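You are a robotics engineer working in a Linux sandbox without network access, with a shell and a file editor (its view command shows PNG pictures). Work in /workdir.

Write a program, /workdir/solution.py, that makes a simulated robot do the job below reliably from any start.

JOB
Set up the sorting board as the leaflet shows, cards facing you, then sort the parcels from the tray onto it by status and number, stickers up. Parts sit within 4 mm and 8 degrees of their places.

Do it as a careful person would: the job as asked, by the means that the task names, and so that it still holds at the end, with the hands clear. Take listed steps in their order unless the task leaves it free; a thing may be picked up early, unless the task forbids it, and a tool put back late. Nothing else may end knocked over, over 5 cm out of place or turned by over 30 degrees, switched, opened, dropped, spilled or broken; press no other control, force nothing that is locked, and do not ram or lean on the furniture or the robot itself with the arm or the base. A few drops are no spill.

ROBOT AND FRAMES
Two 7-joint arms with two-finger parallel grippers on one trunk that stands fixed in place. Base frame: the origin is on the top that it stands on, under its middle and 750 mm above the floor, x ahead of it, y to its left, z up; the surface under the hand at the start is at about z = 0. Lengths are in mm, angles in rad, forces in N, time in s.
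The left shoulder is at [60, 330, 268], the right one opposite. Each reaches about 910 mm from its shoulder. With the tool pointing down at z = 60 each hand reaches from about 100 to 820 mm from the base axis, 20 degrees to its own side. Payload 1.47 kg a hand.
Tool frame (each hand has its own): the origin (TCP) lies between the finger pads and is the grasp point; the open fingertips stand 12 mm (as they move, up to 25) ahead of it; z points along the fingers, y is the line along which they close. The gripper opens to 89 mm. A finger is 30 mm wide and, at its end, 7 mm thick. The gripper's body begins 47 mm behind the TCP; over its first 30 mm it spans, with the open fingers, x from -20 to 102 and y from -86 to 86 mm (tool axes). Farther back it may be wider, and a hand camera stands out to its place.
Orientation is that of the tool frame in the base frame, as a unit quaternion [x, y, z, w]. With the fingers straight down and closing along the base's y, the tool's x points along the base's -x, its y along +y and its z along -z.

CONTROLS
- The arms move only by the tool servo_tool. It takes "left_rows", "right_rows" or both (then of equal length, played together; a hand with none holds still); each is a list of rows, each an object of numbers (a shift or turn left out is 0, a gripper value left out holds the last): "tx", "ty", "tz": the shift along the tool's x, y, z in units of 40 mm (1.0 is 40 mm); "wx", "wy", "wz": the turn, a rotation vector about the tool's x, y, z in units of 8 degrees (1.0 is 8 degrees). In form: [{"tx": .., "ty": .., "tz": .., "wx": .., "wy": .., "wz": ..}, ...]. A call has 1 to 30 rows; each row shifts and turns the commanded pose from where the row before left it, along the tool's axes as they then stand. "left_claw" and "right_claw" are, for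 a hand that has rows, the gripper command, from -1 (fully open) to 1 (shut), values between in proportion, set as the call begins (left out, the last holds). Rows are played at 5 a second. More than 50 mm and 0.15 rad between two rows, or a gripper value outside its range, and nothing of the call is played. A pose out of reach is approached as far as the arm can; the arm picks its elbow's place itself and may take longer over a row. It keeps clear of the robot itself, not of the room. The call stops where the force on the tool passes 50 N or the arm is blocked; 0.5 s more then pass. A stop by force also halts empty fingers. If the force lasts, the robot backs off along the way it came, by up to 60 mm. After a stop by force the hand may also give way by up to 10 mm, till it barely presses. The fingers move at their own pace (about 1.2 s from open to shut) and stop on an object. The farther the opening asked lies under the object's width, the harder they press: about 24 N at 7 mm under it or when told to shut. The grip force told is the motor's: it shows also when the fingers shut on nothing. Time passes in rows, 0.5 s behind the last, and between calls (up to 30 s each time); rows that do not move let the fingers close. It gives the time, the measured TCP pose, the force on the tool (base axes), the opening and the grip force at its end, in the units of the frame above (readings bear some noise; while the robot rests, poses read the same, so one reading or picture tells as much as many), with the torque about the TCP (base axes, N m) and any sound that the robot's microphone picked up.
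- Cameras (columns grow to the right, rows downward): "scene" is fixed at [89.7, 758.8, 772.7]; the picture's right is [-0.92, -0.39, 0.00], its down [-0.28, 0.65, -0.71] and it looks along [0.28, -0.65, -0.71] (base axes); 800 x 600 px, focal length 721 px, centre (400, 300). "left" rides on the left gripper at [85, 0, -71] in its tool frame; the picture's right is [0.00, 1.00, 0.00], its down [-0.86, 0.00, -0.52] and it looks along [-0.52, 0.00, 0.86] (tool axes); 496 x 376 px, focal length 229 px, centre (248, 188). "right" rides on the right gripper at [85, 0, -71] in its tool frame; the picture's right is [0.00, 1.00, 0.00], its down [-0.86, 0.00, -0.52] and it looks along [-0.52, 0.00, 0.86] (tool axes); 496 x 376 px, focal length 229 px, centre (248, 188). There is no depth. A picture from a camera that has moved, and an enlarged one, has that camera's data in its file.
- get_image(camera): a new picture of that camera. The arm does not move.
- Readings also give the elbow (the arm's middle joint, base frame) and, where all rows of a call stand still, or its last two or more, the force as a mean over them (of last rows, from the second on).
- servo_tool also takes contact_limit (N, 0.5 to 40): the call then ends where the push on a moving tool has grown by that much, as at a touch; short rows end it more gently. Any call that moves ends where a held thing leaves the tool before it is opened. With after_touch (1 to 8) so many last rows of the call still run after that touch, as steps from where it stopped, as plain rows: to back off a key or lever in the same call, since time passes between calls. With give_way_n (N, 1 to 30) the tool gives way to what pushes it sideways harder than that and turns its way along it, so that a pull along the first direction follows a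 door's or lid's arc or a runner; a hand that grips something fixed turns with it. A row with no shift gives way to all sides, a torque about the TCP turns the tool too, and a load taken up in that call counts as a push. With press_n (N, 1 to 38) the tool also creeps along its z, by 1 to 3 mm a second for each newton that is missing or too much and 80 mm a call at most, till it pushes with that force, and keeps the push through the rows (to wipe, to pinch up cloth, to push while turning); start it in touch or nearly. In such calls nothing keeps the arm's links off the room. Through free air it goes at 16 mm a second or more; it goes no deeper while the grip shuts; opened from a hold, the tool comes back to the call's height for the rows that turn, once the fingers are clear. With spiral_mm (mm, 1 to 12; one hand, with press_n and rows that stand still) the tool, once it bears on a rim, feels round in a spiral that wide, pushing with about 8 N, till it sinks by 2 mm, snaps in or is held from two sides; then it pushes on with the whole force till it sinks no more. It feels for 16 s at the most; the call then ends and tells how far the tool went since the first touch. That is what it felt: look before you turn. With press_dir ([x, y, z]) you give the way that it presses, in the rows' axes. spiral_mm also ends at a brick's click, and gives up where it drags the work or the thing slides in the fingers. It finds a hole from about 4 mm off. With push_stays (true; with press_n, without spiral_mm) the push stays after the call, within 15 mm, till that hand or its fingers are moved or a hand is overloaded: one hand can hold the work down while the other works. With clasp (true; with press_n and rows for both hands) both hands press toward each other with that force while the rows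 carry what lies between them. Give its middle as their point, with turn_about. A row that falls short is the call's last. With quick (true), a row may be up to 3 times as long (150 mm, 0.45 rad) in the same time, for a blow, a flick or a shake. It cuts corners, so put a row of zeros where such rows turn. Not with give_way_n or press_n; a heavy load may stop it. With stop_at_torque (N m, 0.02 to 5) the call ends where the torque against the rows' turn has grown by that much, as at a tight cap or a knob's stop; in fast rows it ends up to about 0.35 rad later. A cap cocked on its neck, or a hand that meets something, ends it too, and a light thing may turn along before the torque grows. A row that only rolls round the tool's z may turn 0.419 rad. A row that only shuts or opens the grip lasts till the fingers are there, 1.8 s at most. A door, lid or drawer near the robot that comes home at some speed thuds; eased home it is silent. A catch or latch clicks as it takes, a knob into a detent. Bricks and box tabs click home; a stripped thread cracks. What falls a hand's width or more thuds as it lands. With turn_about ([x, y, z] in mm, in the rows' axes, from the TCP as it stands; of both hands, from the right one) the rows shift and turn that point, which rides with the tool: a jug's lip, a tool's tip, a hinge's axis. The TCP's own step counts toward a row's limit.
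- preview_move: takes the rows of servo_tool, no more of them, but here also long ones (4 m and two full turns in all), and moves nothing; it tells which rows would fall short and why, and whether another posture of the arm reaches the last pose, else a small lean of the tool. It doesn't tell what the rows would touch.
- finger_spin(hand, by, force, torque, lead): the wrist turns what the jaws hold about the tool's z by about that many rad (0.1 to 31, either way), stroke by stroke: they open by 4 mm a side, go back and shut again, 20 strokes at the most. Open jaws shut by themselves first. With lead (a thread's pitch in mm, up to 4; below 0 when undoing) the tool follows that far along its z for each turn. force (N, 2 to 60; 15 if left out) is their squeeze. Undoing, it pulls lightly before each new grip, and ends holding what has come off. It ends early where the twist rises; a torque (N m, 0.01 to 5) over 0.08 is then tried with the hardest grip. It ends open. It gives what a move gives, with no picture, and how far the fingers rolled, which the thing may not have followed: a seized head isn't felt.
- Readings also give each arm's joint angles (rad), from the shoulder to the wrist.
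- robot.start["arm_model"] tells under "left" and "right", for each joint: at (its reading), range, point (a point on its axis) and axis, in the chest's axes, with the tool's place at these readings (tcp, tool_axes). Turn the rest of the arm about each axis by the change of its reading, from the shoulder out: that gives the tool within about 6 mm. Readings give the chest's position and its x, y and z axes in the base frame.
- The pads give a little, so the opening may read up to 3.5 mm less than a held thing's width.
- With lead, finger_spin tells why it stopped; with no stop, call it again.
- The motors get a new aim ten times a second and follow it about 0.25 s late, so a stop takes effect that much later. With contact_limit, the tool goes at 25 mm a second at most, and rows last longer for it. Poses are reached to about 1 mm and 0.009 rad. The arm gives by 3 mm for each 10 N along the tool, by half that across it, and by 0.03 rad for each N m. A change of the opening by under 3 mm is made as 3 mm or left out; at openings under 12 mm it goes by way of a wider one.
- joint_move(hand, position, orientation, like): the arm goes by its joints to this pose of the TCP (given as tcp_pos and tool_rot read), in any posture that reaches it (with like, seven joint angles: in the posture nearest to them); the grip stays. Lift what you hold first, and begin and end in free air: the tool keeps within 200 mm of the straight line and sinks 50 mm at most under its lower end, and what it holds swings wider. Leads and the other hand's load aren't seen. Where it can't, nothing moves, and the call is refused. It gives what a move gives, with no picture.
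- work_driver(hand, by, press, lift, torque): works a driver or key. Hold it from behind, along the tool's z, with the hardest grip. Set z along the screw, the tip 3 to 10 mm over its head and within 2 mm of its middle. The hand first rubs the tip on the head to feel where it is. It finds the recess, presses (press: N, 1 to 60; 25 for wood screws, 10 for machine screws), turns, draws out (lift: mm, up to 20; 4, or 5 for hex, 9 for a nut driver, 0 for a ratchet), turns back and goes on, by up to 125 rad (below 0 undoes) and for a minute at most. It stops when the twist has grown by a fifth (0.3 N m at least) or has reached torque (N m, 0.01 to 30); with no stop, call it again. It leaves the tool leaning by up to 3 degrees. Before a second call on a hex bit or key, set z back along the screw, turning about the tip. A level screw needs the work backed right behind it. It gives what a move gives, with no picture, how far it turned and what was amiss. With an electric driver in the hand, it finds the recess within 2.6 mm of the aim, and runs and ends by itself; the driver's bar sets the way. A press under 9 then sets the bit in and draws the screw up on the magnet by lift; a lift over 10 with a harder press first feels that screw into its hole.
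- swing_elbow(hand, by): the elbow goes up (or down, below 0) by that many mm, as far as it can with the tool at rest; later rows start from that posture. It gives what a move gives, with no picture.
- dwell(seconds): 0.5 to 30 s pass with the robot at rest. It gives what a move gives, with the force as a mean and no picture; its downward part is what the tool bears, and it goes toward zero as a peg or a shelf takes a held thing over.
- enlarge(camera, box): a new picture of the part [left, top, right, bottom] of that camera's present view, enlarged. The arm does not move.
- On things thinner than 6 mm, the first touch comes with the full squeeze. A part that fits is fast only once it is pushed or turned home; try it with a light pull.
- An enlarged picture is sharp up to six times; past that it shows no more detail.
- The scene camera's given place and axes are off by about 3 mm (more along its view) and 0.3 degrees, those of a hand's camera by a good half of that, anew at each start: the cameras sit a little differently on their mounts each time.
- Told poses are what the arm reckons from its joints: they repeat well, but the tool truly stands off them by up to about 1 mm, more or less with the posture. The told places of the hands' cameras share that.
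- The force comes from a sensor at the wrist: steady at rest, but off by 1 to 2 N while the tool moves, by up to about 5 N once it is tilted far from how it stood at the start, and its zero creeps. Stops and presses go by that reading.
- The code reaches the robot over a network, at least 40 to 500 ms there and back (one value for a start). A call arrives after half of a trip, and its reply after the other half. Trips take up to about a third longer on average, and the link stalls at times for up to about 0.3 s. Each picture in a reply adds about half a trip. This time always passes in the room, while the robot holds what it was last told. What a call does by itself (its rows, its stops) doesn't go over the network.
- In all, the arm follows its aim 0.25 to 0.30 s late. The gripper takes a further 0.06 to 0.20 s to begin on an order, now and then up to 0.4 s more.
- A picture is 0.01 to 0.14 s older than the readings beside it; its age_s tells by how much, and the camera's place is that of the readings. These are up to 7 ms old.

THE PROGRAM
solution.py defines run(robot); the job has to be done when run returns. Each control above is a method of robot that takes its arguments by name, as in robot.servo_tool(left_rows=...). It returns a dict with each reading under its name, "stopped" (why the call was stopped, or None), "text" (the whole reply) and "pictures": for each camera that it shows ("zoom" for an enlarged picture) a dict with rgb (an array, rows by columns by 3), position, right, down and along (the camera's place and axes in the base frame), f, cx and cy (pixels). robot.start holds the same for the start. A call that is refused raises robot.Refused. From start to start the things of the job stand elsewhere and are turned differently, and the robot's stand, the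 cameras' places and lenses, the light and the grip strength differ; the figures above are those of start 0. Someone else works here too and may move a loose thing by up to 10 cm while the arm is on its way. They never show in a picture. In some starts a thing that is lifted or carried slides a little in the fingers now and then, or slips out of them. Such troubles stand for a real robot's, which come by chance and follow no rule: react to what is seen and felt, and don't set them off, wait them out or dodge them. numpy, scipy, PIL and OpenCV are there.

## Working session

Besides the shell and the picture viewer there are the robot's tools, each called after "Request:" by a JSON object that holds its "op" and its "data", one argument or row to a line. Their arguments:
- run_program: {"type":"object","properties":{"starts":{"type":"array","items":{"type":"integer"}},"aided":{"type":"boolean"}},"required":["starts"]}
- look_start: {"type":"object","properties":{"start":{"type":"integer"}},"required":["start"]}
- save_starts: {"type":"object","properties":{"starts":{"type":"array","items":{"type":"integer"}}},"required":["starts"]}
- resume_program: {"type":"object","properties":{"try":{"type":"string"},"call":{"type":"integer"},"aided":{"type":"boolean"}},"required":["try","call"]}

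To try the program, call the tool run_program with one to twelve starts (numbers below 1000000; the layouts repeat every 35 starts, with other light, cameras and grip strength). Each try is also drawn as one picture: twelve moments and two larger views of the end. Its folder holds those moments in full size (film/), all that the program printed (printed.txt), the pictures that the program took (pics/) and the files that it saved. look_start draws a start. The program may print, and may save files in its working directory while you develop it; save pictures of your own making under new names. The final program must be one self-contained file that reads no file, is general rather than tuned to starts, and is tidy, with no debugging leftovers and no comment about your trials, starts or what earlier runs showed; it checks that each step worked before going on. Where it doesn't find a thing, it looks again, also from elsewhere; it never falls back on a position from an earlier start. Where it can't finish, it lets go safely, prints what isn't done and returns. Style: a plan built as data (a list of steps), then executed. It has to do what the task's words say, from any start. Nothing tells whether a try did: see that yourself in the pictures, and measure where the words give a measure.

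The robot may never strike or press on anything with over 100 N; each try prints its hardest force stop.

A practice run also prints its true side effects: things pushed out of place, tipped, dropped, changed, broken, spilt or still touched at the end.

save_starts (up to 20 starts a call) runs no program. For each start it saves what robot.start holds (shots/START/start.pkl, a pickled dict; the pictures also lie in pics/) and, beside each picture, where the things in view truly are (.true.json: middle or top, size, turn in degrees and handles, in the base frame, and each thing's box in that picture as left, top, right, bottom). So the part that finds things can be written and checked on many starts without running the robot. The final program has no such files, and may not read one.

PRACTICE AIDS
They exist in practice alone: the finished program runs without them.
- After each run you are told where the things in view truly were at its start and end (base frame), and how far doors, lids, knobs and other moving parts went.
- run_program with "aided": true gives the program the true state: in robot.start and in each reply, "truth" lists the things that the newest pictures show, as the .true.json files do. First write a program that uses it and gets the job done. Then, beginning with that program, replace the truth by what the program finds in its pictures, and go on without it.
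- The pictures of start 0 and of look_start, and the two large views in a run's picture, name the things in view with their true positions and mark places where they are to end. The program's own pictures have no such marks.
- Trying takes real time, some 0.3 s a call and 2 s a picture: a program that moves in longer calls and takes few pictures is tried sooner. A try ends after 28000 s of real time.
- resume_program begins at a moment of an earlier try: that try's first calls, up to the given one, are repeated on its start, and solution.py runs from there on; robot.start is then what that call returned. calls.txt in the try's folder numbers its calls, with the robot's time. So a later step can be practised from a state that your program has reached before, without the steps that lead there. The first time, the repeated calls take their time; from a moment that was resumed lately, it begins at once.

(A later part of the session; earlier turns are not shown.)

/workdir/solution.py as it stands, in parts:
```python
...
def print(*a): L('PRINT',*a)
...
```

```bash
cd /workdir; cat dev/src/00_head* dev/src/10_geom* dev/src/20_view* dev/src/30_board*
```

```text
"""Sets up the sorting board and sorts the parcels onto it."""

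from collections import Counter
from dataclasses import dataclass, replace
from functools import lru_cache
from itertools import chain, islice, product, tee
from typing import Callable

import cv2
import numpy as np
from scipy.ndimage import gaussian_filter1d
from scipy.optimize import least_squares
from scipy.spatial.transform import Rotation


class Trouble(Exception):
    """Something didn't go as it should."""

# ---------------------------------------------------------------- poses

def frame(x=0.0, y=0.0, z=0.0, yaw=0.0, pitch=0.0, roll=0.0):
    """A pose as a 4 x 4 matrix, from mm and degrees."""
    pose = np.eye(4)
    pose[:3, :3] = Rotation.from_euler("ZYX", [yaw, pitch, roll], degrees=True).as_matrix()
    pose[:3, 3] = x, y, z
    return pose


def inverse(pose):
    return np.linalg.inv(pose)


def apply(pose, points):
    return np.asarray(points, float) @ pose[:3, :3].T + pose[:3, 3]


def yaw_of(pose):
    """The heading of a pose, taken from its y axis so that pitch leaves it alone."""
    return np.degrees(np.arctan2(-pose[0, 1], pose[1, 1]))


def tilt_of(pose):
    return np.degrees(np.arccos(np.clip(pose[2, 2], -1, 1)))


def wrap(degrees):
    return (degrees + 180) % 360 - 180


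def gap(a, b):
    """How far two poses lie apart: mm and degrees."""
    turn = Rotation.from_matrix(a[:3, :3].T @ b[:3, :3]).magnitude()
    return np.linalg.norm(a[:3, 3] - b[:3, 3]), np.degrees(turn)


def at_height(pose, z):
    return frame(z=z - pose[2, 3]) @ pose


def upright(pose):
    return frame(*pose[:3, 3], yaw=yaw_of(pose))


def grid(xs, ys, z=0.0):
    return np.stack(np.broadcast_arrays(np.asarray(xs)[:, None], np.asarray(ys)[None, :], z), -1)


# ---------------------------------------------------------------- pictures

@dataclass(eq=False)
class View:
    """A picture with the pose (axes right, down, along) and the lens of its camera."""
    rgb: np.ndarray
    pose: np.ndarray
    f: float
    centre: np.ndarray

    @classmethod
    def of(cls, picture, mount=np.eye(4), balance=1.0):
        pose = frame(*picture["position"])
        axes = np.column_stack([picture["right"], picture["down"], picture["along"]])
        pose[:3, :3] = Rotation.from_matrix(axes).as_matrix()
        rgb = (np.asarray(picture["rgb"]) * balance).astype(np.float32)
        return cls(rgb, pose @ mount, picture["f"], np.array([picture["cx"], picture["cy"]]))

    @property
    def origin(self):
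        return self.pose[:3, 3]

    def project(self, points):
        local = apply(inverse(self.pose), points)
        return self.centre + self.f * local[..., :2] / np.maximum(local[..., 2:], 1.0)

    def sample(self, points):
        """The colours seen toward these points; NaN outside the picture."""
        pixels = np.clip(self.project(points) - 0.5, -99, 9999).astype(np.float32)
        flat = pixels.reshape(len(pixels), -1, 2)
        colours = cv2.remap(self.rgb, flat, None, cv2.INTER_LINEAR, borderValue=(np.nan,) * 3)
        return colours.reshape(*pixels.shape[:-1], 3)

    def cast(self, points, plane):
        """Where the lines of sight through these points meet the xy plane of a pose."""
        rays = np.asarray(points) - self.origin
        return self.origin + rays * ((plane[:3, 3] - self.origin) @ plane[:3, 2] / (rays @ plane[:3, 2]))[..., None]

    def patches(self, level):
        """The corners, in pixels, of the four-sided patches in which a level stands above its surroundings."""
        level = np.log(cv2.GaussianBlur(level, (0, 0), 0.7) + 12)
        groups = []
        for threshold in np.arange(level.min() + 0.3, level.max(), 0.1):
            for hull in map(cv2.convexHull, outlines(level > threshold, 120)):
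                moments = cv2.moments(hull)
                skew = np.linalg.cholesky([[moments["mu20"], moments["mu11"]], [moments["mu11"], moments["mu02"]]])
                square = (hull[:, 0] @ inverse(skew).T * 1000).astype(np.float32)
                corners = cv2.boxPoints(cv2.minAreaRect(square)) @ skew.T / 1000 + 0.5
                if moments["m00"] > 0.87 * cv2.contourArea(corners.astype(np.float32)):
                    gather(groups, corners, lambda other: np.abs(np.sort(other, 0) - np.sort(corners, 0)).max() < 6)
        return [group[len(group) // 2] for group in groups if len(group) > 1]

    def poses_of(self, corners, size):
        """Every pose at which a rectangle of this size would show its upper side with these corners."""
        model = np.array([(-1, -1, 0), (-1, 1, 0), (1, 1, 0), (1, -1, 0)]) * (*size, 0) / 2
        for first in range(4):
            rays = (np.roll(corners, first, axis=0) - self.centre) / self.f
            _, turns, shifts, _ = cv2.solvePnPGeneric(model, rays, np.eye(3), None, flags=cv2.SOLVEPNP_IPPE)
            for turn, shift in zip(turns, shifts):
                pose = frame(*shift.ravel())
                pose[:3, :3] = cv2.Rodrigues(turn)[0]
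                yield self.pose @ pose


def outlines(mask, least_area):
    contours = cv2.findContours(mask.astype(np.uint8), cv2.RETR_LIST, cv2.CHAIN_APPROX_SIMPLE)[0]
    return [contour for contour in contours if -cv2.contourArea(contour, oriented=True) >= least_area]


def gather(groups, item, is_like):
    """Adds an item to the first group whose first member it is like, or else to a new group."""
    group = next((group for group in groups if is_like(group[0])), None)
    if group is None:
        groups.append([item])
    else:
        group.append(item)


class Chart:
    """A view redrawn to scale on the xy plane of a pose: rows run along x, columns along y."""

    def __init__(self, view, plane, half_x, half_y, pitch):
        self.plane, self.pitch, self.corner = plane, pitch, -np.array([half_x, half_y], float)
        points = grid(np.arange(-half_x, half_x + 1e-6, pitch), np.arange(-half_y, half_y + 1e-6, pitch))
        colours = view.sample(apply(plane, points))
        self.seen = np.isfinite(colours[..., 0])
        self.rgb = np.nan_to_num(colours)

    def pose_at(self, row, column, yaw=0.0):
        return self.plane @ frame(*(self.corner + self.pitch * np.array([row, column])), yaw=yaw)

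    def edges(self):
        """From 0 where the colour is even to 1 at a clear edge."""
        slopes = np.concatenate(np.gradient(np.log(self.rgb + 12), axis=(0, 1)), axis=-1)
        return np.minimum(4 * np.linalg.norm(slopes, axis=-1), 1) * cv2.erode(self.seen.astype(np.uint8), None)

    def blobs(self, mask, least_area):
        """Each patch of a mask as a rectangle: pose (x lengthwise), length, width, how full it is."""
        for contour in outlines(mask, least_area / self.pitch ** 2):
            corners = cv2.boxPoints(cv2.minAreaRect(contour))[:, ::-1]
            short, long = sorted((corners[1] - corners[0], corners[2] - corners[1]), key=np.linalg.norm)
            length, width = np.linalg.norm(long), np.linalg.norm(short)
            pose = self.pose_at(*corners.mean(0), np.degrees(np.arctan2(long[1], long[0])))
            full = cv2.contourArea(cv2.convexHull(contour)) / (length * width)
            yield pose, (length + 1) * self.pitch, (width + 1) * self.pitch, full

    def rectangles(self, level, lengths, widths, fullness):
        """The rectangles of a size within these bounds in which a level stands above its surroundings."""
        level = np.log(cv2.GaussianBlur(level, (0, 0), 0.7) + 12)
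        groups = []
        for threshold in np.arange(level.min() + 0.05, level.max(), 0.07):
            for pose, length, width, full in self.blobs(level > threshold, 0.4 * lengths[0] * widths[0]):
                if lengths[0] < length < lengths[1] and widths[0] < width < widths[1] and full > fullness:
                    gather(groups, pose, lambda other: gap(other, pose)[0] < 15)
        return [group[len(group) // 2] for group in groups]


def paleness(rgb):
    """High on white and pastel, low on dark or strong colours."""
    return rgb.min(-1)


def whiteness(rgb):
    """The same, and low on wood too."""
    return np.clip(2 * rgb[..., 2] - rgb[..., 0], 0.4 * paleness(rgb), paleness(rgb))


def greyness(rgb):
    """High on black and white alike, low on cardboard."""
    return 255 * (rgb[..., 2] + 8) / (rgb[..., 0] + 8)


def tint(rgb, colour):
    """How strongly this colour shows; 0 on greys and on other hues."""
    plane = (rgb @ np.exp(2j * np.pi / 3 * np.arange(3))) * np.exp(-1j * np.radians(HUES[colour]))
    return np.maximum(plane.real - np.abs(plane.imag), 0)


def purity(rgb, colour):
    """The same, whatever the light."""
    return tint(rgb, colour) / (rgb.max(-1) + 1)


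def has_status(chart, colour):
    """Whether a chart is mostly of this colour, rather than grey or of another status."""
    rgb = np.median(chart.rgb, axis=(0, 1))
    return tint(rgb, colour) >= max(0.08 * rgb.max(), *(tint(rgb, status) for status in STATUSES))


def is_cardboard(rgb):
    return purity(rgb, "cardboard") > 0.2


def digit_scores(ink, width, height, stroke):
    """How well a 1, a 2 and a 3 of this size in pixels match somewhere in a chart of ink."""
    page = np.ascontiguousarray(ink[::-1, ::-1], np.float32)
    size = np.array([width + 2.2 * stroke, height + 2 * stroke]).astype(int)
    scores = np.zeros(len(DIGITS))
    for (index, digit), wide, tall, slant in product(enumerate(DIGITS), (0.85, 1.1), (0.92, 1.04), (-0.1, 0, 0.1)):
        points = (np.array(digit) - 0.5) @ [[width * wide, 0], [height * slant, height * tall]] + size / 2
        stencil = np.zeros(size[::-1], np.float32)
        cv2.polylines(stencil, [np.round(points).astype(np.int32)], False, 1.0, stroke)
        stencil = cv2.GaussianBlur(stencil, (0, 0), stroke / 4)
        scores[index] = max(scores[index], cv2.matchTemplate(page, stencil, cv2.TM_CCOEFF_NORMED).max())
    return scores


@dataclass
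class Lines:
    """Short pieces of straight line on a thing: middles, directions across and along."""
    points: np.ndarray
    across: np.ndarray
    along: np.ndarray

    @classmethod
    def rectangle(cls, length, width, spacing, margin):
        """The outline of a rectangle, with the cross directions pointing outward."""
        pieces = []
        for (out, side, half, span), sign in product(((0, 1, length / 2, width), (1, 0, width / 2, length)), (-1, 1)):
            across, along = sign * np.eye(3)[out], np.eye(3)[side]
            end = max(span / 2 - margin, 0.5)
            pieces += [(across * half + along * at, across, along)
                       for at in np.linspace(-end, end, max(3, int(2 * end / spacing) + 1))]
        return cls(*map(np.array, zip(*pieces)))

    @classmethod
    def join(cls, many):
        return cls(*(np.concatenate(arrays) for arrays in zip(*((m.points, m.across, m.along) for m in many))))

    def moved(self, pose):
        return Lines(apply(pose, self.points), self.across @ pose[:3, :3].T, self.along @ pose[:3, :3].T)

    def per_side(self):
        """How many pieces face toward +x, -x, +y and -y."""
        return (self.across @ np.array([[1, -1, 0, 0], [0, 0, 1, -1], [0, 0, 0, 0]]) > 0.7).sum(0)

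    def __getitem__(self, chosen):
        return Lines(self.points[chosen], self.across[chosen], self.along[chosen])

    def __len__(self):
        return len(self.points)


@dataclass
class Sighting:
    """Pieces of line on a thing, and the lines of sight along which a camera saw them."""
    lines: Lines
    camera: np.ndarray
    rays: np.ndarray

    def misses(self, pose, mount=np.eye(4)):
        """By how many mm, at its end, each line of sight is off its line, were the thing at this pose."""
        camera = inverse(pose) @ self.camera @ mount
        normals = np.cross(self.lines.points - camera[:3, 3], self.lines.along)
        return (self.rays @ camera[:3, :3].T * normals).sum(1) / np.linalg.norm(normals, axis=1)

    def agreeing(self, pose, within):
        good = np.abs(self.misses(pose)) < within
        return Sighting(self.lines[good], self.camera, self.rays[good])


PROBE_STEP = 0.1


@dataclass
class Marks:
    """Lines on a thing, the score by which they are recognised, and the length of each piece."""
    lines: Lines
    score: Callable
    run: float

    def moved(self, pose, every=1):
        return replace(self, lines=self.lines[::every].moved(pose))

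    def facing(self, direction, least):
        """Those of the marks that face this way, by at least this cosine."""
        return replace(self, lines=self.lines[self.lines.across @ direction > least])

    def probe(self, view, pose, reach):
        """Searches across each piece, up to `reach` mm along x and y, for the place that scores best."""
        reaches = np.abs(self.lines.across[:, :2]) @ np.broadcast_to(reach, 2)
        offsets = np.arange(-reaches.max() - 3, reaches.max() + 3.01, PROBE_STEP)
        placed = self.lines.moved(pose)
        across = placed.points[:, None] + offsets[:, None] * placed.across[:, None]
        strips = across[:, :, None] + np.linspace(-0.5, 0.5, 7)[:, None] * self.run * placed.along[:, None, None]
        scores = np.nan_to_num(self.score(view.sample(strips).mean(2)), nan=-1)
        scores[np.abs(offsets) > reaches[:, None]] = -1
        rows, best = np.arange(len(self.lines)), scores.argmax(1)
        before, peak, after = (scores[rows, best + shift] for shift in (-1, 0, 1))
        found = (peak > 0) & (before > -1) & (after > -1)
        fraction = 0.5 * (after - before) / (2 * peak - before - after + 1e-9)
        points = across[rows, best] + PROBE_STEP * fraction[:, None] * placed.across
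        return Sighting(self.lines[found], view.pose, apply(inverse(view.pose), points[found]))


def smoothed(profiles, mm, order=0):
    return gaussian_filter1d(profiles, mm / PROBE_STEP, axis=1, order=order, truncate=3) / PROBE_STEP ** order


def beside(profiles, mm):
    return np.roll(profiles, -round(mm / PROBE_STEP), axis=1)


def white_line(colours):
    level = smoothed(np.log(colours.mean(-1) + 5), 0.5)
    before, after = beside(level, -2.5), beside(level, 2.5)
    height = level - (before + after) / 2
    return np.where(np.abs(before - after) < 0.7 * height, height - 0.1, -0.5)


def falling(level_of, least):
    """Scores the edge where a level falls off outward, by at least this share of itself."""
    def score(colours):
        level = smoothed(level_of(colours), 0.2)
        inside, outside = beside(level, -1.0), beside(level, 1.0)
        slope = np.linalg.norm(smoothed(colours, 0.2, order=1), axis=-1) * (smoothed(level, 0.2, order=1) < 0)
        return slope * (inside - outside) * (inside - outside > least * (inside + 10))
    return score


def panel_edge(colour):
    """Scores the edge where a pale panel first gives way to a border of this colour."""
    def score(colours):
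        pale, pure = smoothed(paleness(colours), 0.3), smoothed(purity(colours, colour), 0.3)
        on_panel = beside(pale, -1.0) > 0.82 * np.fmax.accumulate(pale, axis=1)
        at_border = beside(pure, 1.0) > 1.15 * beside(np.fmax.accumulate(pure, axis=1), -1.0)
        return falling(paleness, 0.15)(colours) * on_panel * at_border
    return score


def fit(view, pose, many_marks, reaches, slack):
    """The pose at which a view shows these marks, and the sightings that bear it out.

    The slack says how freely x, y, z, yaw, pitch and roll may differ from the pose expected.
    """
    slack, change = np.asarray(slack, float), np.zeros(6)

    def changed(by):
        return pose @ frame(*(by * slack))

    def errors(by):
        return np.concatenate([sighting.misses(changed(by)) for sighting in sightings] + [0.1 * by])

    for reach in reaches:
        sightings = [marks.probe(view, changed(change), reach) for marks in many_marks]
        for loss in ("soft_l1", "cauchy"):
            change = least_squares(errors, change, loss=loss, f_scale=0.3, max_nfev=25, xtol=1e-3, ftol=1e-4).x
    return changed(change), [sighting.agreeing(changed(change), 0.6) for sighting in sightings]


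def support(sightings):
    """How many pieces of line that face toward +x, -x, +y and -y were seen."""
    return sum(sighting.lines.per_side() for sighting in sightings)


def best_fit(view, poses, many_marks, reaches, slack):
    """Of the fits that start at these poses, the one that is best borne out."""
    fits = [fit(view, pose, many_marks, reaches, slack) for pose in poses]
    return max(fits, key=lambda result: np.sqrt(support(result[1])).sum())


# ---------------------------------------------------------------- the board

PRINT = Marks(Lines.join([Lines.rectangle(*BOX, 10, 9).moved(frame(x, y, MAT_Z)) for x in ROW_X for y in LANE_Y]),
              white_line, 8)
FREELY, LOOSELY, FLAT_ON_TABLE = (8, 8, 15, 5, 10, 10), (5, 5, 3, 1, 0.5, 0.5), (5, 5, 0.05, 1, 0.01, 0.01)


def search_board(view):
    """Looks for the printed boxes anywhere and at any heading; None if they aren't there."""
    chart = Chart(view, frame(*view.origin[:2], MAT_Z), 400, 450, 1.0)
    level = cv2.GaussianBlur(np.log(paleness(chart.rgb) + 12), (0, 0), 0.8)
    thin = cv2.morphologyEx(level, cv2.MORPH_TOPHAT, np.ones((6, 6)))
    grey = np.ptp(chart.rgb, axis=2) < 0.4 * chart.rgb.max(2)
    marks = cv2.GaussianBlur(np.clip(thin * grey, 0, 0.25), (0, 0), 2.0)[::3, ::3]
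    guesses = []
    for yaw in np.arange(0, 180, 1.5):
        stencil = np.zeros((161, 161), np.float32)
        lines = PRINT.lines.moved(frame(240, 240, yaw=yaw) @ frame(-ROW_X[1]))
        points = np.concatenate([lines.points + at * lines.along for at in range(-5, 6)])
        np.add.at(stencil, tuple(np.round(points[:, :2].T / 3).astype(int)), 1)
        stencil = cv2.GaussianBlur(stencil, (0, 0), 0.6) - cv2.GaussianBlur(stencil, (0, 0), 4)
        _, score, _, (column, row) = cv2.minMaxLoc(cv2.filter2D(marks, -1, stencil / np.linalg.norm(stencil)))
        guesses.append((score, chart.pose_at(3 * row, 3 * column, yaw) @ frame(-ROW_X[1], 0, -MAT_Z)))
    guess = max(guesses, key=lambda guess: guess[0])[1]
    board, (sighting,) = fit(view, guess, [PRINT], (3.4, 2.5, 1.0), LOOSELY)
    if len(sighting.lines) < 0.4 * len(PRINT.lines):
        return None
    board = upright(at_height(board, 0))
    turned = board @ frame(2 * ROW_X[1], yaw=180)
    return max((board, turned), key=lambda pose: numbering_match(view, pose))


def numbering_match(view, board):
    """How well the boxes read 1, 2, 3 from the card rail on, were the board at this pose."""
    return sum(digit_scores(paleness(Chart(view, board @ frame(x, y, MAT_Z), 24, 18, 1.0).rgb), 17, 29, 4)[row]
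               for row, x in enumerate(ROW_X) for y in LANE_Y)


def white_balance(view, board):
    """The gains that give the mat its true colour."""
    mat = np.nanmedian(view.sample(apply(board, grid(range(-130, 110, 3), range(-190, 190, 3), MAT_Z))), axis=(0, 1))
    return MAT_COLOUR * mat.mean() / mat


def camera_mount(views, board):
    """How a camera truly sits relative to its told pose, and the board's pose, from several views."""
    board = at_height(board, 0)
    guesses = [board @ frame(x, y) for x, y in product((0, -5, 5), repeat=2)]
    sightings = [best_fit(view, guesses, [PRINT], (3.4, 2.5, 1.0), LOOSELY)[1][0] for view in views]
    if min(len(sighting.lines) for sighting in sightings) < 25:
        raise Trouble("the board isn't where it was")
    slack = np.array([2, 2, 2, 0.3, 0.3, 0.3, 20, 20, 0.3, 5, 0.03, 0.03])

    def errors(change):
        mount, moved = frame(*(change * slack)[:6]), board @ frame(*(change * slack)[6:])
        return np.concatenate([s.misses(moved, mount) / np.sqrt(len(s.lines)) for s in sightings] + [0.1 * change])

    result = least_squares(errors, np.zeros(12))
    if np.linalg.norm(result.fun[:-12]) > 0.6 * np.sqrt(len(views)):
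        raise Trouble("the views of the board don't agree")
    return frame(*(result.x * slack)[:6]), upright(board @ frame(*(result.x * slack)[6:]))
```

```bash
cd /workdir; cat dev/src/40_parts*
```

```text
# ---------------------------------------------------------------- the parts

DRAG_FORCE, LAG_PER_NEWTON = 6.0, 0.45


class Part:
    """A thing to put on the board. Its frame lies in the middle of its top, with x along its length.

    spot() gives rough poses from high above, recognise() makes sure of one in an enlarged view,
    pinpoint() measures it from just above, and in_hand() measures it between the fingers.
    """
    symmetries, headings, changes_hands, slides = (0,), (0, 180), False, True
    approach, pace, leeway, shut = 38.0, 5.0, 12.0, 0.0
    least_room, finger_room, flattening_force = -np.inf, 16.0, DRAG_FORCE

    @property
    def at_rest(self):
        """Its pose above the place on which it is set down."""
        return frame(z=self.height)

    def corners(self, pose, margin):
        """The corners of a box round as much of it as is worth a look."""
        half_x, half_y = self.length / 2 + margin, self.width / 2 + margin
        return apply(pose, list(product((-half_x, half_x), (-half_y, half_y), (0, -self.visible_depth))))

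    def distances(self, pose, points):
        """How far points lie beside or above it; below 0 inside."""
        x, y, z = np.moveaxis(apply(inverse(pose), points), -1, 0)
        return np.max([np.abs(x) - self.length / 2, np.abs(y) - self.width / 2, z], axis=0)

    def is_hemmed_in(self, hand, others):
        """Whether one of the others would come under or between the fingertips of a hand at this pose."""
        sides = np.outer((-1, 1), self.opening / 2 + np.arange(-4, 9, 3)).ravel()
        tips = apply(hand, grid(range(-15, 16, 3), sides, 8 - tip_length(self.opening)))
        return any(other.distances(at, tips).min() < self.least_room for other, at in others)

    def way_out(self, pose, grip, others):
        """The short shift that best gets it off what it leans on and gives the fingers room among the others."""
        rim = Lines.rectangle(self.length, self.width, 3, 0).points
        floor = at_height(upright(pose), apply(pose, rim - (0, 0, self.height))[:, 2].min())
        sides = np.outer((-1, 1), self.opening / 2 + np.array([0, 4, 7])).ravel()
        outline, fingers = apply(floor, rim), apply(floor, grid(grip[0, 3] + np.arange(-15, 16, 3), sides))

        def room(points, enough):
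            return min([enough] + [other.distances(at, points).min() for other, at in others
                                   if at[2, 3] > floor[2, 3] + 4])

        def merit(shift):
            squeezes = [room(outline + shift * share, 0) for share in (0.3, 0.6, 1)]
            downhill = min(shift @ pose[:3, 2], 6)
            cost = np.linalg.norm(shift) * (0.1 + 0.2 * np.count_nonzero(squeezes)) - 2 * min(squeezes)
            return room(fingers + shift, self.finger_room) + downhill - cost

        return max((apply(frame(yaw=yaw), (length, 0, 0)) for yaw in range(0, 360, 15) for length in range(6, 49, 6)),
                   key=merit)


class Plate(Part):
    """A thin plate that stands in slots and is known by its top edge."""
    width, slides = 5.0, False
    opening, held_widths, release = 24.0, (2.0, 7.0), 18.0

    @property
    def marks(self):
        return Marks(Lines.rectangle(self.length, self.width, self.length / 24, 1.6), falling(self.level, 0.2), 2.0)

    def spot(self, view):
        chart = Chart(view, frame(*view.origin[:2], RACK_Z + self.height), 380, 260, 0.7)
        level = cv2.morphologyEx(self.level(chart.rgb), cv2.MORPH_OPEN, np.ones((3, 3)))
        return chart.rectangles(level, (0.92 * self.length, 1.1 * self.length), (3, 9), 0.7)

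    def fit_top(self, view, pose, marks):
        pose, sightings = fit(view, pose, [marks], ((10, 5), 1.5), (8, 8, 4, 3, 0.01, 0.01))
        ahead, behind, left, right = support(sightings)
        whole = min(ahead, behind) >= 2 and max(left, right) >= 16
        return pose if whole and -8 < pose[2, 3] - self.height < RAIL_Z + 4 else None

    def pinpoint(self, view, pose):
        """Goes by the sides and the nearer end."""
        marks = self.marks.facing((np.sign(apply(inverse(pose), view.origin)[0]), 0, 0), -0.5)
        pose, sightings = fit(view, pose, [marks], ((12, 6), 1.0), (8, 8, 0, 3, 0, 0))
        ahead, behind, left, right = support(sightings)
        return pose if ahead + behind >= 2 and min(left, right) >= 4 else None

    def sits(self, error, tolerance):
        """Whether it is down in its slots, in which its top may lean to either side."""
        x, y, z = error[:3, 3]
        return abs(x) < tolerance + 0.5 and abs(y) < 7 and -7 < z < self.proud and abs(yaw_of(error)) < 2.5


class Divider(Plate):
    name, colour = "divider", "navy"
    length, height, visible_depth = 278.0, 45.0, 0.0
    symmetries, leans = (0, 180), (0,)
    lookout, viewpoint = (0, 0), (0, 0)
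    nudges, proud = ((0, 0), (0, 0), (-1.5, 0), (0, 1.3), (0, -1.3), (1.5, 0)), 2.5

    @staticmethod
    def level(rgb):
        return whiteness(rgb)

    def grip(self, pose, lean):
        return frame(53, 0, -9)

    def recognise(self, view, pose):
        return self.fit_top(view, pose, self.marks)

    def in_hand(self, view, hand, held):
        """The fingers line the divider up, so only the stretch under the camera has to be seen."""
        held, top = frame(held[0, 3], 0, held[2, 3], yaw=180 * (held[1, 1] < 0)), self.marks.lines
        stretch = replace(self.marks, lines=top[apply(held, top.points)[:, 0] > -20], run=1.0)
        pose, sightings = fit(view, hand @ held, [stretch], ((10, 2.4), 1.0), (8, 3, 0, 0, 0, 0))
        ahead, behind, left, right = support(sightings)
        if left + right >= 5:
            held[1, 3] = (inverse(hand) @ pose)[1, 3]
        if ahead + behind >= 2:
            end = apply(pose, held[0, :3] * self.length / 2)
            top_or_foot = [view.cast(end, pose @ frame(z=z)) for z in (0, -self.height)]
            held[0, 3] = apply(inverse(hand), top_or_foot)[:, 0].min() - self.length / 2
        return held


class Card(Plate):
    """A lane card; its face looks along its y and is printed like a large sticker."""
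    sticker = frame(0, Plate.width / 2, -28, roll=-90)
    length, height, visible_depth = 80.0, 70.0, 70.0
    leans = (0, -10, -20, 10)
    lookout, viewpoint = (0, 50), (0, 130)
    nudges, proud = ((0, 0), (0, 0), (0, 1.3), (0, -1.3), (2.2, 0), (-2.2, 0), (4, 0), (-4, 0)), 6.0

    def __init__(self, colour):
        self.colour, self.name = colour, f"{colour} card"
        self.panel = Marks(Lines.rectangle(*CARD_PANEL, 5, 6), panel_edge(colour), 4)

    def level(self, rgb):
        return tint(rgb, self.colour)

    def grip(self, pose, lean):
        return frame(z=-7, pitch=lean)

    def recognise(self, view, pose):
        if apply(inverse(pose), view.origin)[1] < 0:
            pose = pose @ frame(yaw=180)
        pose = self.fit_top(view, pose, self.marks.facing((0, -1, 0), -0.5))
        if pose is None or apply(inverse(pose), view.origin)[1] < 30:
            return None
        return pose if self.shows_face(view, pose) else pose @ frame(yaw=180)

    def shows_face(self, view, pose):
        """Whether the side toward the camera has the coloured border and the tinted panel; the back is white."""
        def strength(xs, y, zs):
            return np.median(purity(np.nan_to_num(view.sample(apply(pose, list(product(xs, [y], zs))))), self.colour))
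        border, panel = (strength(xs, self.width / 2, range(-38, -9, 2)) for xs in ((-38, 38), range(-30, 31)))
        return border + panel > 0.55 * strength(range(-35, 36, 5), 0, [0])

    def reads_right(self, view, sticker):
        """Whether a face at this pose has this card's colour, with the large characters in its upper half."""
        strips = [Chart(view, sticker @ frame(0, y), 30, 1, 0.5).rgb.mean(-1) for y in (-9, 9)]
        characters, blank = np.percentile(strips, 8, axis=(1, 2))
        return characters < 0.95 * blank and has_status(Chart(view, sticker, 33, 21, 1.5), self.colour)

    def in_hand(self, view, hand, held):
        top = self.marks.lines
        x = apply(held, top.points)[:, 0]
        foot = top[top.across @ held[0, :3] > 0.5].moved(frame(z=-self.height))
        marks = [Marks(top[(x > 20) | (x < -36)], falling(self.level, 0.1), 2), Marks(foot, falling(paleness, 0.1), 2)]
        guesses = [frame(z=-slid) @ hand @ held @ frame(pitch=pitch)
                   for pitch in (0, -9, 9) for slid in range(0, 31, 5)]
        pose, (top, foot) = best_fit(view, guesses, marks, ((6, 1.5), 1.5), (8, 1, 8, 0.3, 4, 0.01))
        return inverse(hand) @ pose if min(*top.lines.per_side(), len(foot.lines)) >= 2 else None


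class Parcel(Part):
    """A parcel, known by its sticker; its x points from the sticker to the shipping label."""
    length, width, height, visible_depth = 75.0, 55.0, 50.0, 0.0
    opening, held_widths, release, least_room = 64.0, (40.0, 57.0), 8.0, 1.0
    leans = (0, -10, -20, 7, 14, 18)
    lookout, viewpoint = (-55, 0), (0, 0)
    nudges = ((0, 0),) * 3
    label = Marks(Lines.rectangle(0, 28, 2, 0)[15:30], falling(greyness, 0.15), 2)

    def __init__(self, colour, number):
        self.colour, self.number, self.name = colour, number, f"{colour} parcel {number}"
        self.panel = Marks(Lines.rectangle(*STICKER_PANEL, 3, 4.5), panel_edge(colour), 3)
        self.sticker = frame(-17.5)

    @property
    def marks(self):
        return self.panel.moved(self.sticker)

    def grip(self, pose, lean):
        return frame(z=np.clip(33 - pose[2, 3], -8, 0), pitch=lean)

    @staticmethod
    @lru_cache(maxsize=len(STATUSES))
    def stickers(view, colour):
        """Where stickers may be, judging by their pale panels or by their borders of this colour."""
        chart = Chart(view, frame(*view.origin[:2], 46), 380, 260, 0.7)
        pale = cv2.morphologyEx(paleness(chart.rgb), cv2.MORPH_OPEN, np.ones((2, 2)))
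        patches = chart.rectangles(pale, (33, 44), (19, 28), 0.85)
        patches += chart.rectangles(tint(chart.rgb, colour), (38, 48), (23, 32), 0.85)
        return [patch @ frame(yaw=yaw) for patch in patches for yaw in (-90, 90)]

    def spot(self, view):
        return [sticker @ inverse(self.sticker) for sticker in self.stickers(view, self.colour)
                if self.reads_right(view, sticker)]

    def reads_right(self, view, sticker):
        """Whether a sticker at this pose has this parcel's colour and number."""
        if not has_status(Chart(view, sticker, 10, 17, 1.0), self.colour):
            return False
        ink = -Chart(view, sticker @ frame(-0.5, -13), 11.7, 8.4, 0.3).rgb[..., :2].mean(-1)
        scores = digit_scores(ink, 24, 50, 7)
        return scores.argmax() + 1 == self.number and scores.max() > 0.65

    def fit_sticker(self, view, poses, slack):
        """The pose of the sticker that lies nearest to where it would be at one of these poses."""
        guesses = []
        for sticker in (pose @ self.sticker for pose in poses):
            chart = Chart(view, sticker, 40, 40, 0.4)
            patches = [patch @ frame(yaw=yaw) for yaw in (-90, 90)
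                       for patch in chart.rectangles(paleness(chart.rgb), (32, 45), (16, 30), 0.85)]
            guesses += sorted(patches, key=lambda patch: sum(gap(patch, sticker)))[:1] + [sticker]
        sticker, sightings = best_fit(view, guesses, [self.panel], (3, 1.5, 1.0), slack)
        return sticker if (support(sightings) >= 0.5 * self.panel.lines.per_side()).all() else None

    def recognise(self, view, pose):
        sticker = self.fit_sticker(view, [pose], (5, 5, 10, 5, 0.3, 0.3))
        if sticker is None or tilt_of(sticker) > 12 or not self.reads_right(view, sticker):
            return None
        return sticker @ inverse(self.sticker)

    def pinpoint(self, view, pose):
        """Also finds the parcel's middle: sticker and label lie at set distances from its two ends."""
        sticker = self.fit_sticker(view, [pose], (5, 5, 5, 5, 0.3, 0.3))
        if sticker is None or not self.reads_right(view, sticker):
            return None
        edge, sightings = fit(view, sticker @ frame(49.5), [self.label], (8, 1), (5, 0.01, 0.01, 5, 0.01, 0.01))
        if support(sightings).sum() >= 8:
            ahead = (inverse(sticker) @ edge)[0, 3] + LABEL_TO_END
            self.length, self.sticker[0, 3] = STICKER_TO_END + ahead, (STICKER_TO_END - ahead) / 2
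        return upright(sticker @ inverse(self.sticker))

    def in_hand(self, view, hand, held):
        """The fingers square the parcel up, which shows how its sticker lies on it."""
        guesses = [frame(z=-slid) @ hand @ held for slid in (0, 9, 18, 27)]
        sticker = self.fit_sticker(view, guesses, (5, 3, 5, 5, 5, 0.5))
        if sticker is None:
            return None
        seen = inverse(hand) @ sticker @ inverse(self.sticker)
        pitch = np.degrees(np.arctan2(seen[0, 2], seen[2, 2]))
        held = frame(seen[0, 3], 0, seen[2, 3], pitch=pitch) @ frame(yaw=180 * (seen[1, 1] < 0))
        self.sticker = upright(inverse(hand @ held) @ sticker)
        return held

    def sits(self, error, tolerance):
        return np.hypot(*error[:2, 3]) < tolerance and abs(error[2, 3]) < 9 and gap(error, frame())[1] < 5
```

```bash
cd /workdir; cat dev/src/50_arm*; cat dev/mk.sh dev/sh.sh dev/lg.sh
```

```text
# ---------------------------------------------------------------- the arms

# A hand's pose is kept upright: z out of the back of the hand, x toward its camera.
FLIP = frame(roll=180)
CAMERA_IN_HAND = np.array([85.0, 0.0, 70.0])
FULL_OPENING = 89.0
HAND_LENGTH, WRIST_OFFSET = 247.0, 76.0
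SWING_Z = 220.0
SHOULDER_BULGE, SHOULDER_CLEARANCE = np.array([20.0, -15.0]), 137.0


def tip_length(opening):
    """How far the fingertips stand ahead of the TCP; they swing on links of 52 mm."""
    return np.sqrt(52 ** 2 - (opening / 2 - 10) ** 2) - 27


def hand_points(opening):
    """Points in the fingertips, in the links above them, and on the underside of the gripper's body."""
    def pair(thickness, z):
        return grid(range(-16, 17, 4), np.outer((-1, 1), opening / 2 + np.arange(0, thickness + 1, 4)).ravel(), z)

    groups = pair(8, 8 - tip_length(opening)), pair(20, 20), grid(range(-20, 103, 4), (-86, 0, 86), 47)
    return np.concatenate([group.reshape(-1, 3) for group in groups])


def eye(x, y, z, pitch):
    """The pose of a hand whose camera is at this point."""
    return frame(x, y, z, pitch=pitch) @ frame(*-CAMERA_IN_HAND)


class Arm:
    def __init__(self, robot, side):
        self.robot, self.side, self.state = robot, side, robot.start
        self.sign = 1 if side == "left" else -1
        self.shoulder = np.add(robot.start["chest position"], robot.start["arm_model"][side]["point"][0])
        view = View.of(robot.start["pictures"][side])
        self.camera = replace(view, pose=inverse(self.pose) @ view.pose)
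        self.mount, self.balance, self.offsets = np.eye(4), np.ones(3), []

    def reading(self, name):
        return self.state[f"{self.side}_{name}"]

    @property
    def pose(self):
        tool = frame(*self.reading("tcp_pos"))
        tool[:3, :3] = Rotation.from_quat(self.reading("tool_rot")).as_matrix()
        return tool @ FLIP

    def view_of(self, picture):
        """The told places of camera and hand are a little off one another; the hand's is the one that counts."""
        self.offsets.append(apply(self.pose, CAMERA_IN_HAND) - picture["position"])
        position = picture["position"] + np.median(self.offsets, axis=0)
        return View.of({**picture, "position": position}, self.mount, self.balance)

    def look(self):
        return self.view_of(self.robot.get_image(camera=self.side)["pictures"][self.side])

    def zoom(self, box):
        return self.view_of(self.robot.enlarge(camera=self.side, box=list(map(int, box)))["pictures"]["zoom"])

    def look_at(self, points):
        """The closest view that holds these points, as far as the camera sees them."""
        whole = np.array(self.camera.rgb.shape[1::-1])
        camera = replace(self.camera, pose=self.pose @ self.camera.pose @ self.mount)
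        pixels = np.clip(camera.project(points), 0, whole)
        size = np.round(whole * max(1 / 6, *np.ptp(pixels, axis=0) / whole))
        corner = np.clip(np.round((pixels.min(0) + pixels.max(0) - size) / 2), 0, whole - size)
        return self.zoom([*corner, *(corner + size)])

    def panorama(self):
        """The strip between the open fingers, twice enlarged."""
        height, width = self.camera.rgb.shape[:2]
        upper, lower = (self.zoom([width / 4, top, 3 * width / 4, top + height / 2]) for top in (0, height / 2))
        return replace(upper, rgb=np.vstack([upper.rgb, lower.rgb]))

    def bearing(self, pose):
        x, y, _ = apply(pose, (0, 0, HAND_LENGTH)) - self.shoulder
        return np.degrees(np.arctan2(y, x))

    def twist(self, pose):
        return wrap(yaw_of(pose) - self.bearing(pose))

    def crowding(self, pose):
        """By how many mm the gripper at this pose comes too close to the other arm's shoulder."""
        other = (self.shoulder[:2] * (1, self.sign) + SHOULDER_BULGE) * (1, -self.sign)
        return SHOULDER_CLEARANCE - np.linalg.norm(apply(pose, (20, 0, 80))[:2] - other)

    def strain(self, pose):
        """By about how many mm a pose lies outside the arm's comfortable range."""
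        x, y, z = apply(inverse(pose), self.shoulder)
        stretch = np.hypot(np.hypot(x, y) - WRIST_OFFSET, z - HAND_LENGTH)
        cramp = max(140 - stretch, 160 - np.hypot(x, y), self.crowding(pose))
        return max(0, stretch - 600, cramp, 2 * (abs(self.twist(pose)) - 150))

    def path(self, goals, step):
        """Poses along straight lines through the goals; the hand turns the way that its wrist allows."""
        poses, start = [], self.pose
        wrist = self.sign * np.degrees(self.reading("joint angles")[6])
        twist = wrist + wrap(self.twist(start) - wrist)
        for goal in goals:
            turn = self.twist(goal) - twist + self.bearing(goal) - self.bearing(start)
            if gap(start, goal)[1] < 30 and abs(twist + wrap(self.twist(goal) - twist)) < 190:
                turn = wrap(turn)
            lean = Rotation.from_matrix((inverse(frame(yaw=turn) @ start) @ goal)[:3, :3]).as_rotvec()
            shift = goal[:3, 3] - start[:3, 3]
            count = int(max(np.linalg.norm(shift) / step, (abs(turn) + np.degrees(np.linalg.norm(lean))) / 8.4)) + 1
            for share in np.arange(1, count + 1) / count:
                pose = frame(yaw=turn * share) @ start
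                pose[:3, :3] = pose[:3, :3] @ Rotation.from_rotvec(lean * share).as_matrix()
                pose[:3, 3] = start[:3, 3] + shift * share
                poses.append(pose)
            start, twist = goal, twist + turn - self.bearing(goal) + self.bearing(start)
        return poses

    def move(self, *goals, step=45.0, settle=1, touch=None, **options):
        """Goes through the goals. With `touch` (N) it ends at such a push, and tells whether it did."""
        poses = [self.pose] + self.path(goals, step) + [goals[-1]] * settle
        rows = []
        for before, after in zip(poses, poses[1:]):
            change = inverse(before @ FLIP) @ after @ FLIP
            values = [*change[:3, 3] / 40, *Rotation.from_matrix(change[:3, :3]).as_rotvec(degrees=True) / 8]
            rows.append(dict(zip(("tx", "ty", "tz", "wx", "wy", "wz"), map(float, values))))
        for first in range(0, len(rows), 30):
            limit = {} if touch is None else {"contact_limit": touch}
            self.state = self.robot.servo_tool(**{f"{self.side}_rows": rows[first:first + 30]}, **limit, **options)
            stopped = self.state["stopped"]
            if stopped and touch is not None and "as much as was asked" in stopped:
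                return True
            if stopped:
                raise Trouble(stopped)
        return False

    def move_exactly(self, goal, within=0.8):
        """Goes to the goal, and makes up for what the arm falls short."""
        for _ in range(3):
            distance, angle = gap(self.pose, goal)
            if distance < within and angle < 0.7 * within:
                return
            self.move(goal)
        if gap(self.pose, goal)[0] > within + 3:
            raise Trouble(f"the {self.side} arm doesn't reach")

    def set_fingers(self, opening):
        claw = 1 - 2 * min(opening, FULL_OPENING) / FULL_OPENING
        self.state = self.robot.servo_tool(**{f"{self.side}_rows": [{"tx": 0.0}], f"{self.side}_claw": claw})

    def back_off(self, release, distance):
        """Opens the fingers by so much and draws them back along their length."""
        self.set_fingers(self.reading("gripper_width") + release)
        self.move(self.pose @ frame(z=distance), step=20)
        self.set_fingers(FULL_OPENING)

    def rise(self, z, step=45.0):
        if self.pose[2, 3] < z - 3:
            self.move(at_height(self.pose, z), step=step, settle=0)

    def cross(self, goal, step):
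        """Goes to the goal, by a bend forward if the straight way leads close by the other shoulder."""
        closest = max(self.path([goal], 20), key=self.crowding)
        bends = self.crowding(closest) > -10 and gap(self.pose, goal)[0] > 20
        self.move(*[frame(50) @ closest] * int(bends), goal, step=step, settle=2)

    def travel(self, goal, clear_z, step=45.0):
        """Goes to the goal, crossing the table no lower than `clear_z`."""
        self.rise(clear_z)
        self.cross(at_height(goal, max(goal[2, 3], clear_z)), step)
        if goal[2, 3] < clear_z:
            self.move(goal, step=step)

    def swing_to(self, goal, shoulder_in=0.0):
        """Takes the empty hand to a pose high up, by the joints so that the elbow ends above the arm."""
        self.rise(SWING_Z)
        first, last = self.sign * np.radians([-self.bearing(goal), self.twist(goal)])
        posture = [first + shoulder_in, -0.2, -shoulder_in, 2.1, 0.0, 1.2, last]
        try:
            self.state = self.robot.joint_move(
                hand=self.side, position=goal[:3, 3].tolist(), like=posture,
                orientation=Rotation.from_matrix((goal @ FLIP)[:3, :3]).as_quat().tolist())
        except self.robot.Refused:
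            self.travel(goal, goal[2, 3])
        if self.state["stopped"]:
            raise Trouble(self.state["stopped"])
#!/bin/bash
cd /workdir; cat dev/src/*.py "$@" > solution.py; python3 -m py_compile solution.py && wc -l solution.py
#!/bin/bash
W=230 /workdir/dev/lg.sh $1 $2 $3 "${4:-TRUTH|XXXX}" | sed -E 's/ F \[[^]]*\]//; s/hand out of reach, approached as far as the arm can: row [0-9]+//; s/(choose_grip|pick|lower|fit|in_hand)([^<]*) <.*->/\1\2 ->/; s/ board <.*//' | cut -c1-${W:-140}
#!/bin/bash
# lg.sh run c0 c1 [grep -v pattern]
awk -v a=$2 -v b=$3 '{split($2,x,"c"); if (x[2]+0>=a && x[2]+0<=b) print}' runs/$1/log.txt | grep -vE "${4:-XXXX}" | sed -E "s/^\[[0-9]+s //; s/ q \[[^]]*\]//; s/  +/ /g; s/'contact_limit'/c/; s/'(left|right)_claw'/claw/; s/\((left|right) hand\): TOUCH.*/TOUCH/; s/-0\.0\b/0/g; s/\.0\b//g" | cut -c1-${W:-170}
```

```bash
cd /workdir; cp -r dev/src /tmp/src_v10; dev/mk.sh; awk 'length>120{print FILENAME": "FNR}' solution.py; python3 -m pyflakes solution.py 2>&1 | head; python3 - <<'E'
import ast,re,collections
s=open('solution.py').read()
t=ast.parse(s)
names=set()
for n in ast.walk(t):
    if isinstance(n,(ast.FunctionDef,ast.ClassDef)): names.add(n.name)
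    if isinstance(n,ast.Name) and isinstance(n.ctx,ast.Store): names.add(n.id)
    if isinstance(n,ast.Attribute) and isinstance(n.ctx,ast.Store): names.add(n.attr)
    if isinstance(n,ast.alias): names.add(n.asname or n.name)
c=collections.Counter(re.findall(r'\w+',s))
print([n for n in names if c[n]<2])
E
grep -n '#' solution.py; grep -n 'open(\|truth\|print(' solution.py; sed -n 14,24p solution.py
```

```text
1610 solution.py
python3.13: No module named pyflakes
['__len__', '__getitem__']
20:# ---------------------------------------------------------------- the kit (mm)
22:# The board's frame lies under its middle, with x toward the card rail.
42:# ---------------------------------------------------------------- poses
91:# ---------------------------------------------------------------- pictures
412:# ---------------------------------------------------------------- the board
475:# ---------------------------------------------------------------- the parts
974:# ---------------------------------------------------------------- the arms
976:# A hand's pose is kept upright: z out of the back of the hand, x toward its camera.
1158:# ---------------------------------------------------------------- the plan
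1179:# ---------------------------------------------------------------- carrying it out
1586:                print(f"{label}: {trouble}")
1606:        print("Not done: " + ", ".join(step.label for step in self.undone) if self.undone else "Done.")


class Trouble(Exception):
    """Something didn't go as it should."""


# ---------------------------------------------------------------- the kit (mm)

# The board's frame lies under its middle, with x toward the card rail.
BOARD_HALF = (160.0, 215.0)
MAT_Z = 14.3
```

```bash
cd /workdir; W=170 dev/lg.sh 053_start0 201 262 'XXXX' | cut -c1-190
```

```text
c201 p66] . s r 1 {claw: -1} <473.7 -180 169.9 90.2 -0.2 -0.3> F [ 0. -0.4 0.4] w 88.90 0
c201 p66] PRINT yellow card: dropped on purpose
c201 p66] >> put yellow card
c202 p66] . s r 2 <473.7 -179.8 219.8 90.2 -0.2 -0.4> F [-0.1 -0.3 0.2] w 88.90 0
c203 p66] . j r 0 <294.9 51.3 301.8 0.2 -23.9 -0.1> F [-0.7 -0.2 0.5] w 88.90 0
c205 p68] bfit <325.4 -98.1 0 -1.7 0 0> -> <324.5 -96.9 0 -1.6 0 0> [39 31 36 36] [42 35 69 69]
c206 p69] fit <473.1 48.9 84.3 88.4 0 0> -> (<473.1 48.9 84.3 88.4 0 0>, ([0 0 0 0]))
c206 p69] inspect yellow card False board <324.5 -96.9 0 -1.6 0 0> sticker <0 2.5 -28 0 0 -90>
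c207 p69] . j r 0 <410.4 -180 389.7 -0.2 -16.2 0> F [-0.3 0. 0.7] w 88.90 0
c210 p72] bfit <523.8 -217 25 84.3 0 0> -> <521.2 -217.4 7.1 82 0.3 0> [ 9 11 11 13] [ 9 11 11 13]
c210 p72] find yellow card -> (fallen yellow card, <521.2 -217.4 7.1 82 0.3 0>)
c210 p72] >> stand_up fallen yellow card <521.2 -217.4 7.1 82 0.3 0>
c211 p72] . j r 0 <459 -218 389.3 -0.3 -16.1 0.2> F [-0.5 0. 0.6] w 88.90 0
c213 p74] choose_grip fallen yellow card <521.2 -217.4 7.1 82 0.3 0> -> (39.31, right, <24 0 8.8 0 0 0>, 0)
c213 p74] choose_grip fallen yellow card <521.2 -217.4 7.1 172 0 0.3> -> (3.47, right, <0 0 4.9 180 0 0>, 180)
c214 p74] . s r 8 <520.6 -216.2 135 -7.7 0.2 -0.5> F [-0.2 -0.1 0.3] w 88.90 0
c215 p74] . s r 3 <521.6 -217.5 71.9 -8.1 0 -0.3> F [-0.5 0. 0.3] w 88.90 0
c216 p75] bfit <521.2 -217.4 7.1 172 0 0.3> -> <521.7 -216.3 5 172 -0.6 -0.2> [13 10 11 11] [13 10 11 11]
c217 p75] . s r 1 {claw: -1} <521.6 -217.5 71.9 -8.1 0 -0.3> F [-0.4 -0.2 0.3] w 88.90 0
c218 p75] . s r 2 <522.8 -217 65.4 -8.3 0.4 0.1> F [0. 0. 0.2] w 88.90 0
c219 p75] . s r 24 {c: 6} <522 -216.5 40.5 -7.8 -0.2 0.2> F [ 0.1 -0.2 0.5] w 88.90 0 stopped in row 13 TOUCH
c219 p75] >> make_room fallen yellow card <521.7 -216.3 5 172 -0.6 -0.2> <0 0 4.9 180 0 0>
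c220 p75] . s r 4 <524.1 -216.9 220 -7.9 0.6 0.3> F [-0.1 -0.4 0.2] w 88.90 0
c221 p75] . j r 0 <459.1 -215.9 389.2 0.1 -16.1 0> F [-0.5 0.2 0.4] w 88.90 0
c224 p77] . s r 1 {claw: 0.51} <459.2 -216 389.1 0 -15.9 0> F [-0.4 0.2 0.7] w 21.60 0
c225 p77] . s r 8 <521.9 -216.8 135.3 -7.8 -0.4 -0.1> F [ 0.1 -0.4 0.4] w 21.60 0
c226 p77] . s r 3 <521.8 -215.5 78.9 -8.3 0.2 0.2> F [ 0.1 -0.1 0.7] w 21.60 0
c227 p77] . s r 10 {c: 6} <521.2 -216.7 37.7 -7.7 -0.5 -0.3> F [-0.8 0.5 1.7] w 21.60 0
c228 p77] . s r 12 {c: 4} <521.9 -217 36.7 -7.8 -0.8 0.1> F [-0.3 0. 0.9] w 21.60 0 stopped in row 5 TOUCH
c228 p77] lower <521.7 -216.3 29 -8 0 0> 8 -> 7.65
c229 p77] . s r 1 {claw: 0.29} <521.7 -216.4 36.6 -7.8 -0.2 0.2> F [-0.8 -0.3 0.7] w 31.70 0
c230 p77] . s r 5 <522.5 -216.2 135.4 -7.8 0 0> F [0.2 0.2 0.8] w 31.70 0
c231 p77] . s r 1 {claw: -1} <522.5 -216.2 134.9 -7.8 0.1 0> F [ 0.3 -0.1 0.5] w 88.90 0
c231 p77] PRINT yellow card: the fingers met something
c231 p77] >> put yellow card
c232 p77] . s r 2 <521.4 -216.9 219.2 -7.9 0.1 0> F [ 0.2 -0.3 0.1] w 88.90 0
c233 p77] . j r 0 <294.1 53 302 0 -24 -0.1> F [-0.3 0.6 1.1] w 88.90 0
c235 p79] bfit <324.5 -96.9 0 -1.6 0 0> -> <324.7 -97 0 -1.7 0 0> [39 31 36 36] [42 35 69 69]
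c236 p80] fit <473.2 48.8 84.3 88.3 0 0> -> (<473.2 48.8 84.3 88.3 0 0>, ([0 0 0 0]))
c236 p80] inspect yellow card False board <324.7 -97 0 -1.7 0 0> sticker <0 2.5 -28 0 0 -90>
c237 p80] . j r 0 <410.5 -179.9 389.5 0.1 -16.2 -0.1> F [-0.3 0.2 0.7] w 88.90 0
c240 p83] bfit <522.8 -216.3 25 82.9 0 0> -> <521.4 -217.2 7 82 0.4 0> [11 11 11 13] [11 11 11 13]
c240 p83] find yellow card -> (fallen yellow card, <521.4 -217.2 7 82 0.4 0>)
c240 p83] >> stand_up fallen yellow card <521.4 -217.2 7 82 0.4 0>
c241 p83] . j r 0 <459.6 -217.4 389.5 0.2 -16 0> F [-0.2 -0.3 0.9] w 88.90 0
c243 p85] choose_grip fallen yellow card <521.4 -217.2 7 82 0.4 0> -> (39.31, right, <24 0 8.8 0 0 0>, 0)
c243 p85] choose_grip fallen yellow card <521.4 -217.2 7 172 0 0.4> -> (3.47, right, <0 0 4.9 180 0 0>, 180)
c244 p85] . s r 8 <520.8 -216.7 135 -8.3 -0.1 -0.3> F [ 0.2 -0.2 0.6] w 88.90 0
c245 p85] . s r 3 <521.5 -216.5 72.4 -8.3 0.1 -0.5> F [ 0. -0.1 0.5] w 88.90 0
c246 p86] bfit <521.4 -217.2 7 172 0 0.4> -> <521.4 -216.3 5.1 172 -0.4 -0.1> [13 13 11 11] [13 13 11 11]
c247 p86] . s r 1 {claw: -1} <521.4 -216.5 72.1 -8.3 0.1 -0.5> F [ 0.1 -0.2 0.6] w 88.90 0
c248 p86] . s r 2 <521.3 -216.8 64.7 -7.8 0.3 0> F [ 0.4 -0.3 0.4] w 88.90 0
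c249 p86] . s r 23 {c: 6} <521.6 -216.7 35.4 -7.8 -0.1 0> F [-0.2 -0.3 0.3] w 88.90 0 stopped in row 14 TOUCH
c249 p86] >> make_room fallen yellow card <521.4 -216.3 5.1 172 -0.4 -0.1> <0 0 4.9 180 0 0>
c250 p86] . s r 5 <523.1 -217.6 220.5 -7.9 0.5 0.2> F [-0.4 -0.3 0.4] w 88.90 0
c251 p86] . j r 0 <458.5 -216 389.6 -0.1 -16.2 -0.1> F [-0.3 -0.3 0.7] w 88.90 0
c254 p88] . s r 1 {claw: 0.51} <458.8 -216 389.4 -0.1 -16.1 -0.1> F [-0.2 -0.1 0.9] w 22.00 0
c255 p88] . s r 8 <521.2 -216.2 134.9 -7.8 0 0.2> F [-0.2 -0.2 0.3] w 22.00 0
c256 p88] . s r 3 <521.2 -216.1 79 -8.3 0 -0.3> F [0. 0.3 0.5] w 22.00 0
c257 p88] . s r 10 {c: 6} <521.2 -216.7 37 -7.8 0.4 0.1> F [ 0. -0.1 0.4] w 22.00 0
c258 p88] . s r 11 {c: 4} <521.2 -216.6 31.9 -7.8 -0.7 0.2> F [0.1 0.2 0.4] w 22.00 0 stopped in row 6 TOUCH
c258 p88] lower <521.4 -216.3 29.1 -8 0 0> 8 -> 2.80
c259 p88] . s r 11 {'press_n': 6} <527.4 -219.3 29.9 -7.7 -0.6 0> F [0.4 0.9 3.9] w 22.00 0
c259 p88] TRUTH lane card 526 -218 2 -98 90 80 5 70
c260 p88] . s r 1 {claw: 0.28} <527.1 -219.2 29.5 -7.7 -0.4 0.1> F [-1.1 0.8 3.9] w 32.00 0
c260 p88] TRUTH lane card 526 -220 2 -98 90 80 5 70
c261 p88] . s r 6 <527.1 -219.8 133.7 -7.7 -0.4 0.1> F [0. 0. 0.4] w 32.00 0
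c261 p88] TRUTH lane card 525 -220 3 -98 90 80 5 70
c262 p88] . s r 1 {claw: -1} <527 -219.7 133.2 -7.7 -0.2 0> F [0.2 0.1 0.3] w 88.90 0
c262 p88] PRINT yellow card: the fingers met something
c262 p88] >> put yellow card
```

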